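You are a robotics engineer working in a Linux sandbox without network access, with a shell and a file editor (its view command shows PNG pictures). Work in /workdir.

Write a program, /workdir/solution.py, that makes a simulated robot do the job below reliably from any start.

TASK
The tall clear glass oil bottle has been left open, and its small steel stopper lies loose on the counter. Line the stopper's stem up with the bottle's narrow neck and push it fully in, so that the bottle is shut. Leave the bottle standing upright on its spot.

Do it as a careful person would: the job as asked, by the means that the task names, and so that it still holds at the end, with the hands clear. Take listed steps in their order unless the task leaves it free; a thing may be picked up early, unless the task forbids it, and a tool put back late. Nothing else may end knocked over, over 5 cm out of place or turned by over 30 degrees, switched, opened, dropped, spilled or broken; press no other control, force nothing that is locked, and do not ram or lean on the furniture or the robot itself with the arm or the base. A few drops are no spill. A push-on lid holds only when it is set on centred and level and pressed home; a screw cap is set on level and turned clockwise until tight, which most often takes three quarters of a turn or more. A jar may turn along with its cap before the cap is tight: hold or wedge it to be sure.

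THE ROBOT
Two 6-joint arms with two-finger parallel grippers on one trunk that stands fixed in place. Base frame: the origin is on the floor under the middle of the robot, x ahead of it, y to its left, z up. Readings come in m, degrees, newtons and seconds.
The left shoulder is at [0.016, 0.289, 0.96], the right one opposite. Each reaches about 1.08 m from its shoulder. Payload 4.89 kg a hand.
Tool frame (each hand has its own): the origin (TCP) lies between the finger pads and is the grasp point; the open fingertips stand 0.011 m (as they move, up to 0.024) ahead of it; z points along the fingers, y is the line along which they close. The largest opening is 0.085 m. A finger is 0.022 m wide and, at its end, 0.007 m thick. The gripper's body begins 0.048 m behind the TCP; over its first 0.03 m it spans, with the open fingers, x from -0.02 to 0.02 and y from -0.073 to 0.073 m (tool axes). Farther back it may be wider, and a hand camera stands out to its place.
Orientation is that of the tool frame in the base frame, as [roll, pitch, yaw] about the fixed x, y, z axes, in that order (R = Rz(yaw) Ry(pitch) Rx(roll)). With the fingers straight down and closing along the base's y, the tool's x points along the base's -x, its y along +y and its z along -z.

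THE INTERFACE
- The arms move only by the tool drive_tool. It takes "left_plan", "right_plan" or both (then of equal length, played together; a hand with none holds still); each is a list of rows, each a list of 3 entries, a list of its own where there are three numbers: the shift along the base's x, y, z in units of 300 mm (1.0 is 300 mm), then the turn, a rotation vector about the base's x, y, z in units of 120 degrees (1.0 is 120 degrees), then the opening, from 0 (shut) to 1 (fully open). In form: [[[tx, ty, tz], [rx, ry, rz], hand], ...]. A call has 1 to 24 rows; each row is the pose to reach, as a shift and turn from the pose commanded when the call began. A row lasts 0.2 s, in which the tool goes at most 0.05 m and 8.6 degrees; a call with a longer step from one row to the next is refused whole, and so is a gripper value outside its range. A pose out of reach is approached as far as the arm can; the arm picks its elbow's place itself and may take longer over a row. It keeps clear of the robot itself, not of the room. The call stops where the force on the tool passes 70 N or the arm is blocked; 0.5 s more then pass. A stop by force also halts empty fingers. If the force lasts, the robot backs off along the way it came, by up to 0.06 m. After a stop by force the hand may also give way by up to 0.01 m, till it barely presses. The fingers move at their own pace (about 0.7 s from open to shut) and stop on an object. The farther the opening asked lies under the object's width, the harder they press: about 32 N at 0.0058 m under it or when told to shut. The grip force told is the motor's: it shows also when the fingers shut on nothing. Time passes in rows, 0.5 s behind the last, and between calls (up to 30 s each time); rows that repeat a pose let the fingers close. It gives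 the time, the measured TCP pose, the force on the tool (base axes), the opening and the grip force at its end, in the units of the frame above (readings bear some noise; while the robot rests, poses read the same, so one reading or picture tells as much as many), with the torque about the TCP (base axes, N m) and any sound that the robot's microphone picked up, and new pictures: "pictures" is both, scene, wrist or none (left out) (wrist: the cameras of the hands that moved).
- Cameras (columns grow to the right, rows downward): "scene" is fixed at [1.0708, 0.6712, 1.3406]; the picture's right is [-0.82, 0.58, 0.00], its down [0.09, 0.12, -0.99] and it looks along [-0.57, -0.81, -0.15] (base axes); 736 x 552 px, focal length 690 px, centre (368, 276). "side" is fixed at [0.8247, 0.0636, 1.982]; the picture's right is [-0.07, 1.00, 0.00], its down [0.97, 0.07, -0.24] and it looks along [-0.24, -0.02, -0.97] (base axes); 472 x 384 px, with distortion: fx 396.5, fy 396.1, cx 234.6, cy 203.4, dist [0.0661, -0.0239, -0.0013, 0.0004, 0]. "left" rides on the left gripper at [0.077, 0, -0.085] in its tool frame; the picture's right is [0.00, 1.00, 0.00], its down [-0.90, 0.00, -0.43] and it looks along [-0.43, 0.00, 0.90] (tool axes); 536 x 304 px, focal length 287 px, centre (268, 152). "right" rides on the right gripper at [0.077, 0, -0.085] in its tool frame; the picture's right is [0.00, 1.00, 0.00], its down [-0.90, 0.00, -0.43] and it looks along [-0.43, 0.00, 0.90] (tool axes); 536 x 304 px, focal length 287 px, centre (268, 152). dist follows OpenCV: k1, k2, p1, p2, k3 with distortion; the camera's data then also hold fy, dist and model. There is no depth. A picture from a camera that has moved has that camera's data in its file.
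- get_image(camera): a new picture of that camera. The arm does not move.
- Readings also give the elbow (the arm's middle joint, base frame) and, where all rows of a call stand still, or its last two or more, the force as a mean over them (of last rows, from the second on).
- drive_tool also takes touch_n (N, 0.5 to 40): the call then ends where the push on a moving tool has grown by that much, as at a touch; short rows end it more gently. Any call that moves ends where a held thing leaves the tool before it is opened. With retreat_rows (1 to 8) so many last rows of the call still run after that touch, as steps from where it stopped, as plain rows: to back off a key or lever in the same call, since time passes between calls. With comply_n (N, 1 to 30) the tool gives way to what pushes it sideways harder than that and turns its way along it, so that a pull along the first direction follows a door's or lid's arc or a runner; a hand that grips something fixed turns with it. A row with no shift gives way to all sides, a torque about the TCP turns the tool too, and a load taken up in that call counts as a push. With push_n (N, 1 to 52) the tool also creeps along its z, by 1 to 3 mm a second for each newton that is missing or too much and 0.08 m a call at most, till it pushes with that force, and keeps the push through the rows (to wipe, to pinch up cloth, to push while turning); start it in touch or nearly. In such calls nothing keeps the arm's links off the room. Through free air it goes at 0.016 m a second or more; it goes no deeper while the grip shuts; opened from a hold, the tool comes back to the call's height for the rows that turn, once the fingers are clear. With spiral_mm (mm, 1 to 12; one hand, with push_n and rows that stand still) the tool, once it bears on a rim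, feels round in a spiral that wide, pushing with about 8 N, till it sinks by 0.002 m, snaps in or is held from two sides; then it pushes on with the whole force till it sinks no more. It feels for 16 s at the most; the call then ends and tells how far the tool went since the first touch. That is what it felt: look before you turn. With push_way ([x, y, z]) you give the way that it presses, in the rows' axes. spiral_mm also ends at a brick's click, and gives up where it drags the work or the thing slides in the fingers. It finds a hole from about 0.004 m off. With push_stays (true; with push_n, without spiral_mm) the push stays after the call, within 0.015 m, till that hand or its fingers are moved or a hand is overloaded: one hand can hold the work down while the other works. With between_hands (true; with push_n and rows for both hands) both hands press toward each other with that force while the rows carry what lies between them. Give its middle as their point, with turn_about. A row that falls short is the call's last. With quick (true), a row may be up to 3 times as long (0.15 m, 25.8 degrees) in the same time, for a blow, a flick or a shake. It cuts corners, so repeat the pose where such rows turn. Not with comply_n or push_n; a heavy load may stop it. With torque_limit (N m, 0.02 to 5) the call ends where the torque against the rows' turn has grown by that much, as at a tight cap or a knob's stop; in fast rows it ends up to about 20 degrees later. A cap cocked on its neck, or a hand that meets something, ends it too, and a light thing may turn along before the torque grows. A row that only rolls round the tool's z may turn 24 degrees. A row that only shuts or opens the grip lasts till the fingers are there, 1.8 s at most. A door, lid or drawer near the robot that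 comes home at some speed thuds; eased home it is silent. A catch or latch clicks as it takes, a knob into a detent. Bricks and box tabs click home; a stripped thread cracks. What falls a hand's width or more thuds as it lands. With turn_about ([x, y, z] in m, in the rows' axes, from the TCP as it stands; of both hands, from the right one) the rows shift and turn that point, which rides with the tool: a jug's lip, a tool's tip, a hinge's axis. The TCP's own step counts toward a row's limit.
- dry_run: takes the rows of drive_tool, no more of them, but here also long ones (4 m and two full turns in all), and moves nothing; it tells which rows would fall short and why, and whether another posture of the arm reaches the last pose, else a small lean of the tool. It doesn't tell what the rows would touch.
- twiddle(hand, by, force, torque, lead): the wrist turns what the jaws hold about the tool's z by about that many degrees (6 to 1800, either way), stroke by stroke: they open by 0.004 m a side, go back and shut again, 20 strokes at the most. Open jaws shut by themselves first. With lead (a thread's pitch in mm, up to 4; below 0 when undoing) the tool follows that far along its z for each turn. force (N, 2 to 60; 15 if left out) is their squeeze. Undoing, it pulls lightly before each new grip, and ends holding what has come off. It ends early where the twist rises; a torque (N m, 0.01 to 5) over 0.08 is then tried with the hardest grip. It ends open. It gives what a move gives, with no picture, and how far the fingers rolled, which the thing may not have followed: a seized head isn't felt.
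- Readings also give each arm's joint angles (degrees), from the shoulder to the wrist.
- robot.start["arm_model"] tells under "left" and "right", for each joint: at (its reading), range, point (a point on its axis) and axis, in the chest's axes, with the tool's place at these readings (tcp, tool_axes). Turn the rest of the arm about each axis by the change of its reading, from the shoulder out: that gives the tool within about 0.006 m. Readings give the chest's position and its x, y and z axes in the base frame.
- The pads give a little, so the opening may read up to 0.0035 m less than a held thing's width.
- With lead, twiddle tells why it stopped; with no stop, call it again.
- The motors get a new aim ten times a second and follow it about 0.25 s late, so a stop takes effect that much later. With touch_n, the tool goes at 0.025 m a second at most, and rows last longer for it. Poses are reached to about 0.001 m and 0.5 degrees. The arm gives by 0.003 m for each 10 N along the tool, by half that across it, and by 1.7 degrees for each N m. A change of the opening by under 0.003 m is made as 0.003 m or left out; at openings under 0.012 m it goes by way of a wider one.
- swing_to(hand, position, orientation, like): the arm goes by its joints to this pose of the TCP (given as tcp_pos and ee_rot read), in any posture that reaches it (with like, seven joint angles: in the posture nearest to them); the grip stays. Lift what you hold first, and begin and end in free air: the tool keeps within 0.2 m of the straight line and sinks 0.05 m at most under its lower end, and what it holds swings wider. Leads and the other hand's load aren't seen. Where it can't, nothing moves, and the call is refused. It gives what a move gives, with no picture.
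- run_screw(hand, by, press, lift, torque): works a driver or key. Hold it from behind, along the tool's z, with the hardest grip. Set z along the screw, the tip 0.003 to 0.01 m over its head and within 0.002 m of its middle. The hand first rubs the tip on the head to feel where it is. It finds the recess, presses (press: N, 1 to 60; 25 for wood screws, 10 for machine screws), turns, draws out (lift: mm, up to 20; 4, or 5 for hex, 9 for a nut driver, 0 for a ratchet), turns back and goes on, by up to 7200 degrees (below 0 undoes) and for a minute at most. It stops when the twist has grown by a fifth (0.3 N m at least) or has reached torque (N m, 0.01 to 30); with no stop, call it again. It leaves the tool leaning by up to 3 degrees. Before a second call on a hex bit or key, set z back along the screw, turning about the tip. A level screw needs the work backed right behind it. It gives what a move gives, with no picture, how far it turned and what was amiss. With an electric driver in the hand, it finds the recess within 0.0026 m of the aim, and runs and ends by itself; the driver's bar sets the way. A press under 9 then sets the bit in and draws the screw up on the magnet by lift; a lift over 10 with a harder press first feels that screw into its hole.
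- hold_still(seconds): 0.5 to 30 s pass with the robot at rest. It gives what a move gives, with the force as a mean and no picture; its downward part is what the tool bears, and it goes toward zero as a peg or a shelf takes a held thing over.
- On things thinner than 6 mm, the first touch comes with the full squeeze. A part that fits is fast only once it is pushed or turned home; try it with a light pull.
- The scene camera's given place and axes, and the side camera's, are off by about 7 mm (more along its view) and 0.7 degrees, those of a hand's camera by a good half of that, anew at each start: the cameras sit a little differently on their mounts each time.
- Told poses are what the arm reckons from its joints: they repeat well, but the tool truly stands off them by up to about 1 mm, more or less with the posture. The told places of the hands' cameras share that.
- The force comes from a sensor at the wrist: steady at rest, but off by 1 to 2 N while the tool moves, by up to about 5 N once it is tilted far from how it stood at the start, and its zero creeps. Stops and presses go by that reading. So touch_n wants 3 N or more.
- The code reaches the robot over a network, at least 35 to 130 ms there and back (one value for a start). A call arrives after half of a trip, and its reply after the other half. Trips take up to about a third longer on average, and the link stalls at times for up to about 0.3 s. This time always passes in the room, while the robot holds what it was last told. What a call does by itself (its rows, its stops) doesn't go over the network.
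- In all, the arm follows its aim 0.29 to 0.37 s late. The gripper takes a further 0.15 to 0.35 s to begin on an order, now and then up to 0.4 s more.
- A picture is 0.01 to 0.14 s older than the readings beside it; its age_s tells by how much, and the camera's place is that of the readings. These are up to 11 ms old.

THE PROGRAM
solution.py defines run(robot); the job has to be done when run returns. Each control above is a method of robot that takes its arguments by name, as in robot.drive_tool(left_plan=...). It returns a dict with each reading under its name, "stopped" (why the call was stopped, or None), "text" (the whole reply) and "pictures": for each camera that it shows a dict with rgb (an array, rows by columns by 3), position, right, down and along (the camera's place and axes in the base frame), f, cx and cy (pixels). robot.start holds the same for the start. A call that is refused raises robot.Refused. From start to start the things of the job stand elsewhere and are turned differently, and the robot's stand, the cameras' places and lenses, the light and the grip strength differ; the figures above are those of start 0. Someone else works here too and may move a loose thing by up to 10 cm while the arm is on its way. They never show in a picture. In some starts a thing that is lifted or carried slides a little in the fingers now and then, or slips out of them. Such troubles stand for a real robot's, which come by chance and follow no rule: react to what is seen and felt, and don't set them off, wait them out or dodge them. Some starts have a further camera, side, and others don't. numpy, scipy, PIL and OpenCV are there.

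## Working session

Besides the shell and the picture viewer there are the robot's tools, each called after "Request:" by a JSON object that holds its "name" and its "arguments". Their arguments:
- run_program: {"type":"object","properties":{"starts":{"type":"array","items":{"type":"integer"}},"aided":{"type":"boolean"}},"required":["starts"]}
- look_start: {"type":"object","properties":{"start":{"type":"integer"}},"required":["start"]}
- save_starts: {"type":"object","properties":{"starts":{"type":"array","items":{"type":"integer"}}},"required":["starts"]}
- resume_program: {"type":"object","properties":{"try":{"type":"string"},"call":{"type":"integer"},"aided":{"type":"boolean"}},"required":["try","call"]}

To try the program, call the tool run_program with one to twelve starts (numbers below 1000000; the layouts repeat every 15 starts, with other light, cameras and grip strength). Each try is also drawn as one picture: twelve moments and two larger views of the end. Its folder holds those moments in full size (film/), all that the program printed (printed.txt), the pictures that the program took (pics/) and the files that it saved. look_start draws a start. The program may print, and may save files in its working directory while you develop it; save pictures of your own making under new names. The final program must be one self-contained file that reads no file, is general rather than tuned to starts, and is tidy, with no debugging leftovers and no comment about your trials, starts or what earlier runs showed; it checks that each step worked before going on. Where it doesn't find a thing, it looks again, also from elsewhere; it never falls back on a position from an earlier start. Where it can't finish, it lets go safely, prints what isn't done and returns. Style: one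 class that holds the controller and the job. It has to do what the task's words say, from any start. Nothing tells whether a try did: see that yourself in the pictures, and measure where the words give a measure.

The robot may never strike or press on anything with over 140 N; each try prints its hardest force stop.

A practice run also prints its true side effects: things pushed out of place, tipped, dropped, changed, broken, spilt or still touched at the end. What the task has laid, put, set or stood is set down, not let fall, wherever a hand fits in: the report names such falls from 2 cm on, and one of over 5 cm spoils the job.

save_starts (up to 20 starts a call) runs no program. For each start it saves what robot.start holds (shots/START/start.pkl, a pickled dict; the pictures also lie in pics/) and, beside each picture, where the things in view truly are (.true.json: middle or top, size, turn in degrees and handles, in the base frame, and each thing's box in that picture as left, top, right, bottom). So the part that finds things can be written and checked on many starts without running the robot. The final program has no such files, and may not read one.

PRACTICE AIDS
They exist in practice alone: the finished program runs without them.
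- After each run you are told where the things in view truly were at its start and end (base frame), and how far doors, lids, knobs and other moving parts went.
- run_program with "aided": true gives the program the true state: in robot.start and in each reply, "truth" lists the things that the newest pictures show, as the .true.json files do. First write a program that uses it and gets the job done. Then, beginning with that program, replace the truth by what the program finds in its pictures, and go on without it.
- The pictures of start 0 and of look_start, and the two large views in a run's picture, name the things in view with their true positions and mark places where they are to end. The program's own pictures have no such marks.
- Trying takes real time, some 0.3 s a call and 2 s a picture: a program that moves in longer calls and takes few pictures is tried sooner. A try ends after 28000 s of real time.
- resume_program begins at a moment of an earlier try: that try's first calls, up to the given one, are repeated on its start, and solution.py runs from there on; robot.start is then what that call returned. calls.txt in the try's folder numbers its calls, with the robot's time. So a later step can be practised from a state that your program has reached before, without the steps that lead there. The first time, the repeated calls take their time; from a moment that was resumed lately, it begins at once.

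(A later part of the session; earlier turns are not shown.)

View /workdir/runs/044_start251/film.png

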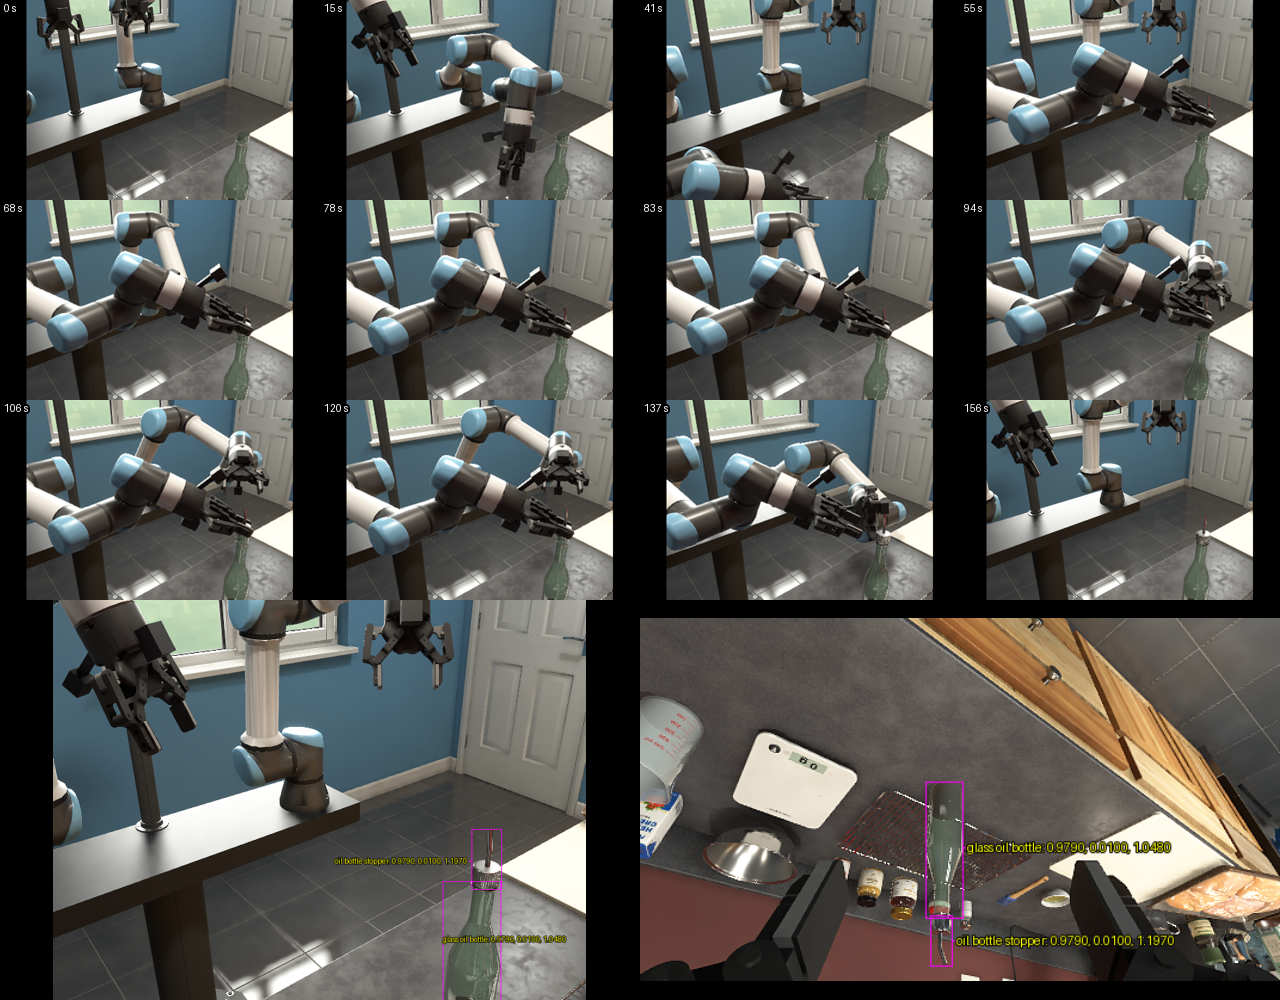

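Request:
{"name": "run_program", "arguments": {"starts": [260,261,262,263,264,265,266,267,268,269,270,271], "aided": false}}

```text
start 260: the program ran to its end; ended at 93 s after 44 calls; force stops 0; side effects: none; picture: runs/045_start260/film.png
truly, at the start (base frame, m): glass oil bottle middle [0.874, 0.131, 1.048], turned 130.0 degrees
truly, at the end (base frame, m): glass oil bottle middle [0.874, 0.131, 1.048], turned 130.0 degrees; oil bottle stopper middle [0.874, 0.131, 1.197], turned -95.0 degrees
truly, parts that move: cutlery drawer slides from 0 (shut) to 420 (open) mm: 0 at the start, 0 to 0 on the way, 0 at the end; kitchen scale tare button slides from 0 (shut) to 2 (open) mm: -0 at the start, -0 to -0 on the way, -0 at the end; linen drawer slides from 0 (shut) to 420 (open) mm: 0 at the start, 0 to 0 on the way, 0 at the end
The bottle is shut.

start 261: the program ran to its end; ended at 91 s after 43 calls; force stops 0; side effects: none; picture: runs/045_start261/film.png
truly, at the start (base frame, m): glass oil bottle middle [0.927, 0.078, 1.048], turned -116.0 degrees
truly, at the end (base frame, m): glass oil bottle middle [0.927, 0.078, 1.048], turned -116.0 degrees; oil bottle stopper middle [0.927, 0.078, 1.197], turned -95.0 degrees
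truly, parts that move: cutlery drawer slides from 0 (shut) to 420 (open) mm: 0 at the start, 0 to 0 on the way, 0 at the end; kitchen scale tare button slides from 0 (shut) to 2 (open) mm: -0 at the start, -0 to -0 on the way, -0 at the end
The bottle is shut.

start 262: the program ran to its end; ended at 142 s after 76 calls; force stops 0; side effects: none; picture: runs/045_start262/film.png
truly, at the start (base frame, m): glass oil bottle middle [0.892, 0.182, 1.048], turned -16.0 degrees
truly, at the end (base frame, m): glass oil bottle middle [0.892, 0.182, 1.048], turned -16.0 degrees; oil bottle stopper middle [0.892, 0.182, 1.197], turned -94.0 degrees
truly, parts that move: cutlery drawer slides from 0 (shut) to 420 (open) mm: 0 at the start, 0 to 0 on the way, 0 at the end; kitchen scale tare button slides from 0 (shut) to 2 (open) mm: -0 at the start, -0 to -0 on the way, -0 at the end; linen drawer slides from 0 (shut) to 420 (open) mm: 0 at the start, 0 to 0 on the way, 0 at the end
The bottle is shut.

start 263: the program ran to its end; ended at 82 s after 42 calls; force stops 0; side effects: none; picture: runs/045_start263/film.png
truly, at the start (base frame, m): glass oil bottle middle [0.868, 0.06, 1.048], turned 160.0 degrees
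truly, at the end (base frame, m): glass oil bottle middle [0.868, 0.06, 1.048], turned 160.0 degrees; oil bottle stopper middle [0.868, 0.06, 1.197], turned -115.0 degrees
truly, parts that move: cutlery drawer slides from 0 (shut) to 420 (open) mm: 0 at the start, 0 to 0 on the way, 0 at the end; kitchen scale tare button slides from 0 (shut) to 2 (open) mm: -0 at the start, -0 to -0 on the way, -0 at the end
The bottle is shut.

start 264: the program ran to its end; ended at 106 s after 44 calls; force stops 0; side effects: none; picture: runs/045_start264/film.png
truly, at the start (base frame, m): glass oil bottle middle [0.952, 0.051, 1.048], turned -59.0 degrees
truly, at the end (base frame, m): glass oil bottle middle [0.952, 0.051, 1.048], turned -59.0 degrees; oil bottle stopper middle [0.952, 0.051, 1.197], turned -101.0 degrees
truly, parts that move: cutlery drawer slides from 0 (shut) to 420 (open) mm: 0 at the start, 0 to 0 on the way, 0 at the end; kitchen scale tare button slides from 0 (shut) to 2 (open) mm: -0 at the start, -0 to -0 on the way, -0 at the end
The bottle is shut.

start 265: the program ran to its end; ended at 111 s after 47 calls; force stops 0; side effects: none; picture: runs/045_start265/film.png
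truly, at the start (base frame, m): glass oil bottle middle [0.933, 0.002, 1.048], turned 110.0 degrees
truly, at the end (base frame, m): glass oil bottle middle [0.933, 0.002, 1.048], turned 110.0 degrees; oil bottle stopper middle [0.933, 0.002, 1.197], turned -90.0 degrees
truly, parts that move: cutlery drawer slides from 0 (shut) to 420 (open) mm: 0 at the start, 0 to 0 on the way, 0 at the end; kitchen scale tare button slides from 0 (shut) to 2 (open) mm: -0 at the start, -0 to -0 on the way, -0 at the end
The bottle is shut.

start 266: the program ran to its end; ended at 139 s after 69 calls; force stops 0; side effects: none; picture: runs/045_start266/film.png
truly, at the start (base frame, m): glass oil bottle middle [0.979, 0.01, 1.048], turned -87.0 degrees
truly, at the end (base frame, m): glass oil bottle middle [0.979, 0.01, 1.048], turned -87.0 degrees; oil bottle stopper middle [0.979, 0.01, 1.197], turned -126.0 degrees
truly, parts that move: cutlery drawer slides from 0 (shut) to 420 (open) mm: 0 at the start, 0 to 0 on the way, 0 at the end; kitchen scale tare button slides from 0 (shut) to 2 (open) mm: -0 at the start, -0 to -0 on the way, -0 at the end
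The bottle is shut.

start 267: the program ran to its end; ended at 97 s after 45 calls; force stops 0; side effects: none; picture: runs/045_start267/film.png
truly, at the start (base frame, m): glass oil bottle middle [0.905, 0.188, 1.048], turned 83.0 degrees
truly, at the end (base frame, m): glass oil bottle middle [0.905, 0.188, 1.048], turned 83.0 degrees; oil bottle stopper middle [0.905, 0.188, 1.197], turned -95.0 degrees
truly, parts that move: cutlery drawer slides from 0 (shut) to 420 (open) mm: 0 at the start, 0 to 0 on the way, 0 at the end; kitchen scale tare button slides from 0 (shut) to 2 (open) mm: -0 at the start, -0 to -0 on the way, -0 at the end
The bottle is shut.

start 268: the program ran to its end; ended at 106 s after 44 calls; force stops 0; side effects: none; picture: runs/045_start268/film.png
truly, at the start (base frame, m): glass oil bottle middle [0.938, 0.022, 1.048], turned 90.0 degrees
truly, at the end (base frame, m): glass oil bottle middle [0.938, 0.022, 1.048], turned 90.0 degrees; oil bottle stopper middle [0.938, 0.022, 1.197], turned -100.0 degrees
truly, parts that move: cutlery drawer slides from 0 (shut) to 420 (open) mm: 0 at the start, 0 to 0 on the way, 0 at the end; kitchen scale tare button slides from 0 (shut) to 2 (open) mm: -0 at the start, -0 to -0 on the way, -0 at the end
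The bottle is shut.

start 269: the program ran to its end; ended at 110 s after 52 calls; force stops 0; side effects: none; picture: runs/045_start269/film.png
truly, at the start (base frame, m): glass oil bottle middle [0.891, 0.068, 1.048], turned 17.0 degrees
truly, at the end (base frame, m): glass oil bottle middle [0.891, 0.068, 1.048], turned 17.0 degrees; oil bottle stopper middle [0.891, 0.068, 1.197], turned -95.0 degrees
truly, parts that move: cutlery drawer slides from 0 (shut) to 420 (open) mm: 0 at the start, 0 to 0 on the way, 0 at the end; kitchen scale tare button slides from 0 (shut) to 2 (open) mm: -0 at the start, -0 to -0 on the way, -0 at the end
The bottle is shut.

start 270: the program ran to its end; ended at 110 s after 56 calls; force stops 0; side effects: none; picture: runs/045_start270/film.png
truly, at the start (base frame, m): glass oil bottle middle [0.887, 0.124, 1.048], turned 52.0 degrees
truly, at the end (base frame, m): glass oil bottle middle [0.887, 0.124, 1.048], turned 52.0 degrees; oil bottle stopper middle [0.887, 0.124, 1.197], turned -94.0 degrees
truly, parts that move: cutlery drawer slides from 0 (shut) to 420 (open) mm: 0 at the start, 0 to 0 on the way, 0 at the end; kitchen scale tare button slides from 0 (shut) to 2 (open) mm: -0 at the start, -0 to -0 on the way, -0 at the end
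The bottle is shut.

start 271: the program ran to its end; ended at 204 s after 83 calls; force stops 0; side effects: none; picture: runs/045_start271/film.png
truly, at the start (base frame, m): glass oil bottle middle [0.95, 0.02, 1.048], turned -42.0 degrees
truly, at the end (base frame, m): glass oil bottle middle [0.95, 0.02, 1.048], turned -43.0 degrees; oil bottle stopper middle [0.95, 0.02, 1.197], turned -106.0 degrees
truly, parts that move: cutlery drawer slides from 0 (shut) to 420 (open) mm: 0 at the start, 0 to 0 on the way, 0 at the end; kitchen scale tare button slides from 0 (shut) to 2 (open) mm: -0 at the start, -0 to -0 on the way, -0 at the end
Trying again: the stopper can't be stood on the neck from this grasp.
The bottle is shut.
```

View /workdir/runs/045_start271/film.png

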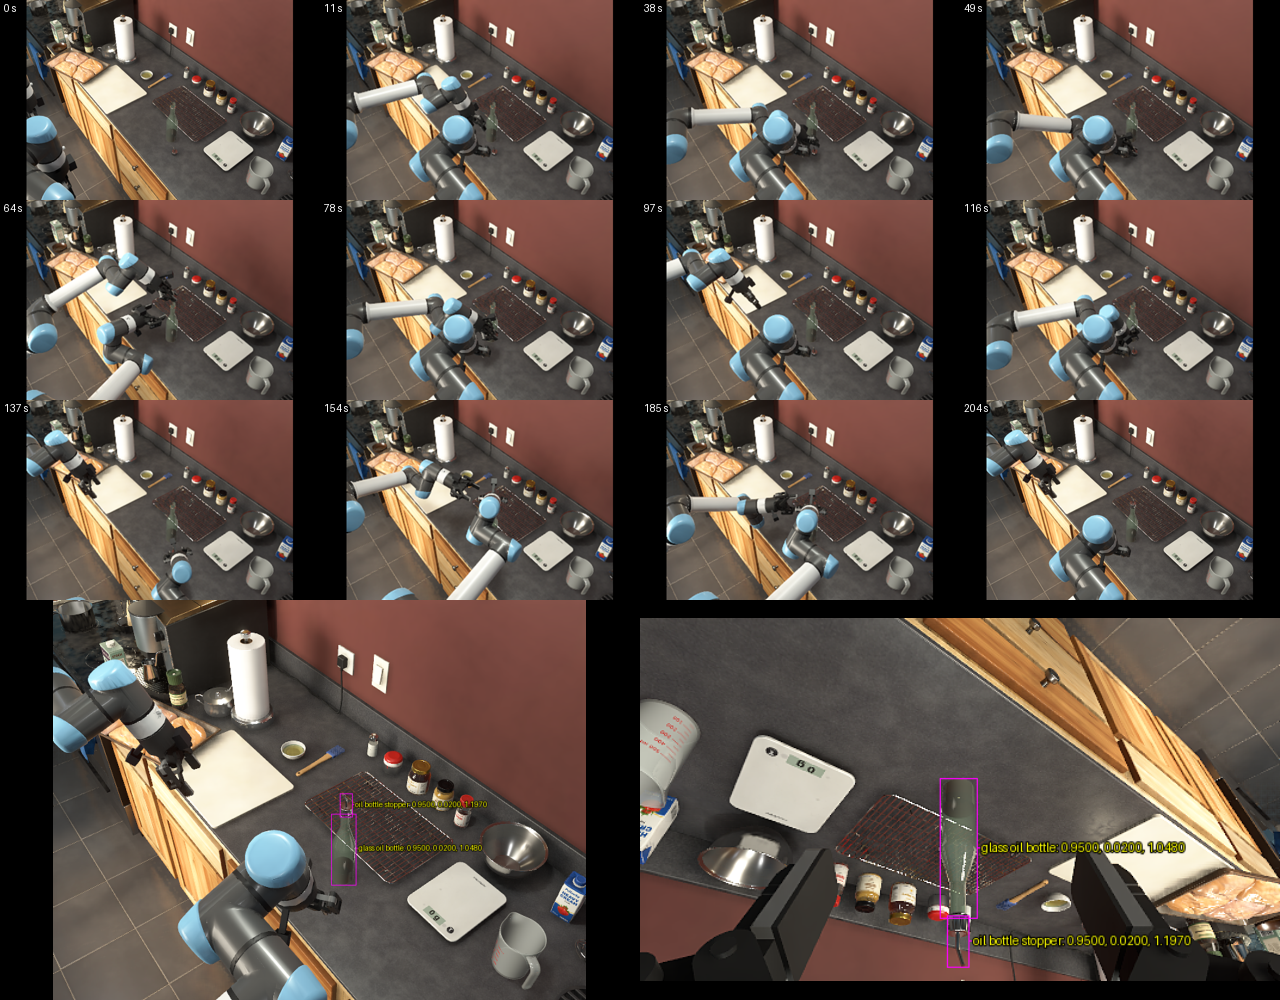

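```bash
cd /workdir && cat runs/045_start271/calls.txt | cut -c1-220; echo; cat runs/045_start262/calls.txt | cut -c1-200; for d in runs/044_* runs/045_*; do echo "$d: $(tr '\n' '|' < $d/printed.txt)"; done; grep -il -e thud -e slip -e "leaves" runs/04[45]_*/calls.txt
```

```text
1 2.7 s drive_tool
2 2.8 s get_image
3 5.7 s drive_tool
4 5.8 s get_image
5 6.0 s get_image
6 6.1 s get_image
7 7.6 s drive_tool
8 10.8 s drive_tool
9 15.5 s drive_tool
10 15.6 s get_image
11 21.2 s drive_tool
12 22.6 s drive_tool
13 22.7 s get_image
14 32.4 s drive_tool
15 38.0 s drive_tool
16 42.2 s drive_tool
17 43.6 s drive_tool
18 43.7 s get_image
19 47.2 s drive_tool
20 49.4 s drive_tool
21 50.8 s drive_tool
22 51.8 s drive_tool
23 51.9 s get_image
24 56.7 s drive_tool
25 59.7 s drive_tool
26 59.8 s get_image
27 63.5 s drive_tool
28 63.6 s get_image
29 67.2 s drive_tool
30 71.6 s drive_tool
31 71.7 s get_image
32 72.7 s drive_tool
33 72.8 s get_image
34 78.1 s drive_tool
35 81.6 s drive_tool
36 85.9 s drive_tool
37 87.5 s drive_tool
38 91.1 s drive_tool
39 97.2 s drive_tool
40 99.1 s drive_tool
41 100.1 s drive_tool
42 100.2 s get_image
43 100.3 s get_image
44 101.8 s drive_tool
45 105.0 s drive_tool
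46 109.7 s drive_tool
47 109.8 s get_image
48 115.5 s drive_tool
49 116.9 s drive_tool
50 117.0 s get_image
51 129.8 s drive_tool
52 135.5 s drive_tool
53 136.7 s drive_tool
54 138.9 s drive_tool
55 139.1 s get_image
56 142.6 s drive_tool
57 144.8 s drive_tool
58 146.2 s drive_tool
59 147.2 s drive_tool
60 147.2 s get_image
61 151.3 s drive_tool
62 154.3 s drive_tool
63 154.4 s get_image
64 158.1 s drive_tool
65 158.2 s get_image
66 161.8 s drive_tool
67 164.6 s drive_tool
68 165.6 s drive_tool
69 167.3 s drive_tool
70 168.3 s drive_tool
71 170.3 s drive_tool
72 173.4 s drive_tool
73 174.4 s drive_tool
74 176.6 s drive_tool
75 180.2 s drive_tool
76 184.8 s drive_tool
77 184.9 s get_image
78 188.2 s drive_tool
79 188.3 s get_image
80 191.9 s drive_tool
81 199.1 s drive_tool
82 201.0 s drive_tool
83 204.4 s drive_tool

1 2.4 s drive_tool
2 2.5 s get_image
3 5.2 s drive_tool
4 5.3 s get_image
5 5.5 s get_image
6 5.6 s get_image
7 6.9 s drive_tool
8 9.7 s drive_tool
9 14.4 s drive_tool
10 14.4 s get_image
11 20.0 s drive_tool
12 21.5 s drive_tool
13 21.5 s get_image
14 29.6 s drive_tool
15 30.9 s drive_tool
16 32.2 s drive_tool
17 32.2 s get_image
18 35.6 s drive_tool
19 37.1 s drive_tool
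20 38.4 s drive_tool
21 39.3 s drive_tool
22 39.3 s get_image
23 43.9 s drive_tool
24 47.0 s drive_tool
25 47.1 s get_image
26 50.8 s drive_tool
27 50.9 s get_image
28 54.4 s drive_tool
29 56.6 s drive_tool
30 57.8 s drive_tool
31 57.8 s get_image
32 61.4 s drive_tool
33 61.4 s get_image
34 64.9 s drive_tool
35 67.8 s drive_tool
36 68.7 s drive_tool
37 70.1 s drive_tool
38 71.0 s drive_tool
39 72.7 s drive_tool
40 73.5 s drive_tool
41 75.0 s drive_tool
42 75.9 s drive_tool
43 77.5 s drive_tool
44 78.3 s drive_tool
45 79.9 s drive_tool
46 80.8 s drive_tool
47 82.4 s drive_tool
48 83.3 s drive_tool
49 84.9 s drive_tool
50 85.8 s drive_tool
51 87.3 s drive_tool
52 88.4 s drive_tool
53 92.2 s drive_tool
54 92.2 s get_image
55 95.3 s drive_tool
56 95.4 s get_image
57 98.9 s drive_tool
58 101.6 s drive_tool
59 102.5 s drive_tool
60 104.1 s drive_tool
61 104.9 s drive_tool
62 106.4 s drive_tool
63 107.3 s drive_tool
64 109.2 s drive_tool
65 112.4 s drive_tool
66 113.3 s drive_tool
67 114.8 s drive_tool
68 118.3 s drive_tool
69 122.1 s drive_tool
70 122.1 s get_image
71 125.3 s drive_tool
72 125.3 s get_image
73 128.8 s drive_tool
74 134.5 s drive_tool
75 140.0 s drive_tool
76 141.9 s drive_tool
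runs/044_start248: The bottle is shut.|
runs/044_start249: The bottle is shut.|
runs/044_start250: The bottle is shut.|
runs/044_start251: The bottle is shut.|
runs/044_start252: The bottle is shut.|
runs/044_start253: The bottle is shut.|
runs/044_start254: The bottle is shut.|
runs/044_start255: The bottle is shut.|
runs/044_start256: The bottle is shut.|
runs/044_start257: The bottle is shut.|
runs/044_start258: The bottle is shut.|
runs/044_start259: The bottle is shut.|
runs/045_start260: The bottle is shut.|
runs/045_start261: The bottle is shut.|
runs/045_start262: The bottle is shut.|
runs/045_start263: The bottle is shut.|
runs/045_start264: The bottle is shut.|
runs/045_start265: The bottle is shut.|
runs/045_start266: The bottle is shut.|
runs/045_start267: The bottle is shut.|
runs/045_start268: The bottle is shut.|
runs/045_start269: The bottle is shut.|
runs/045_start270: The bottle is shut.|
runs/045_start271: Trying again: the stopper can't be stood on the neck from this grasp.|The bottle is shut.|
```

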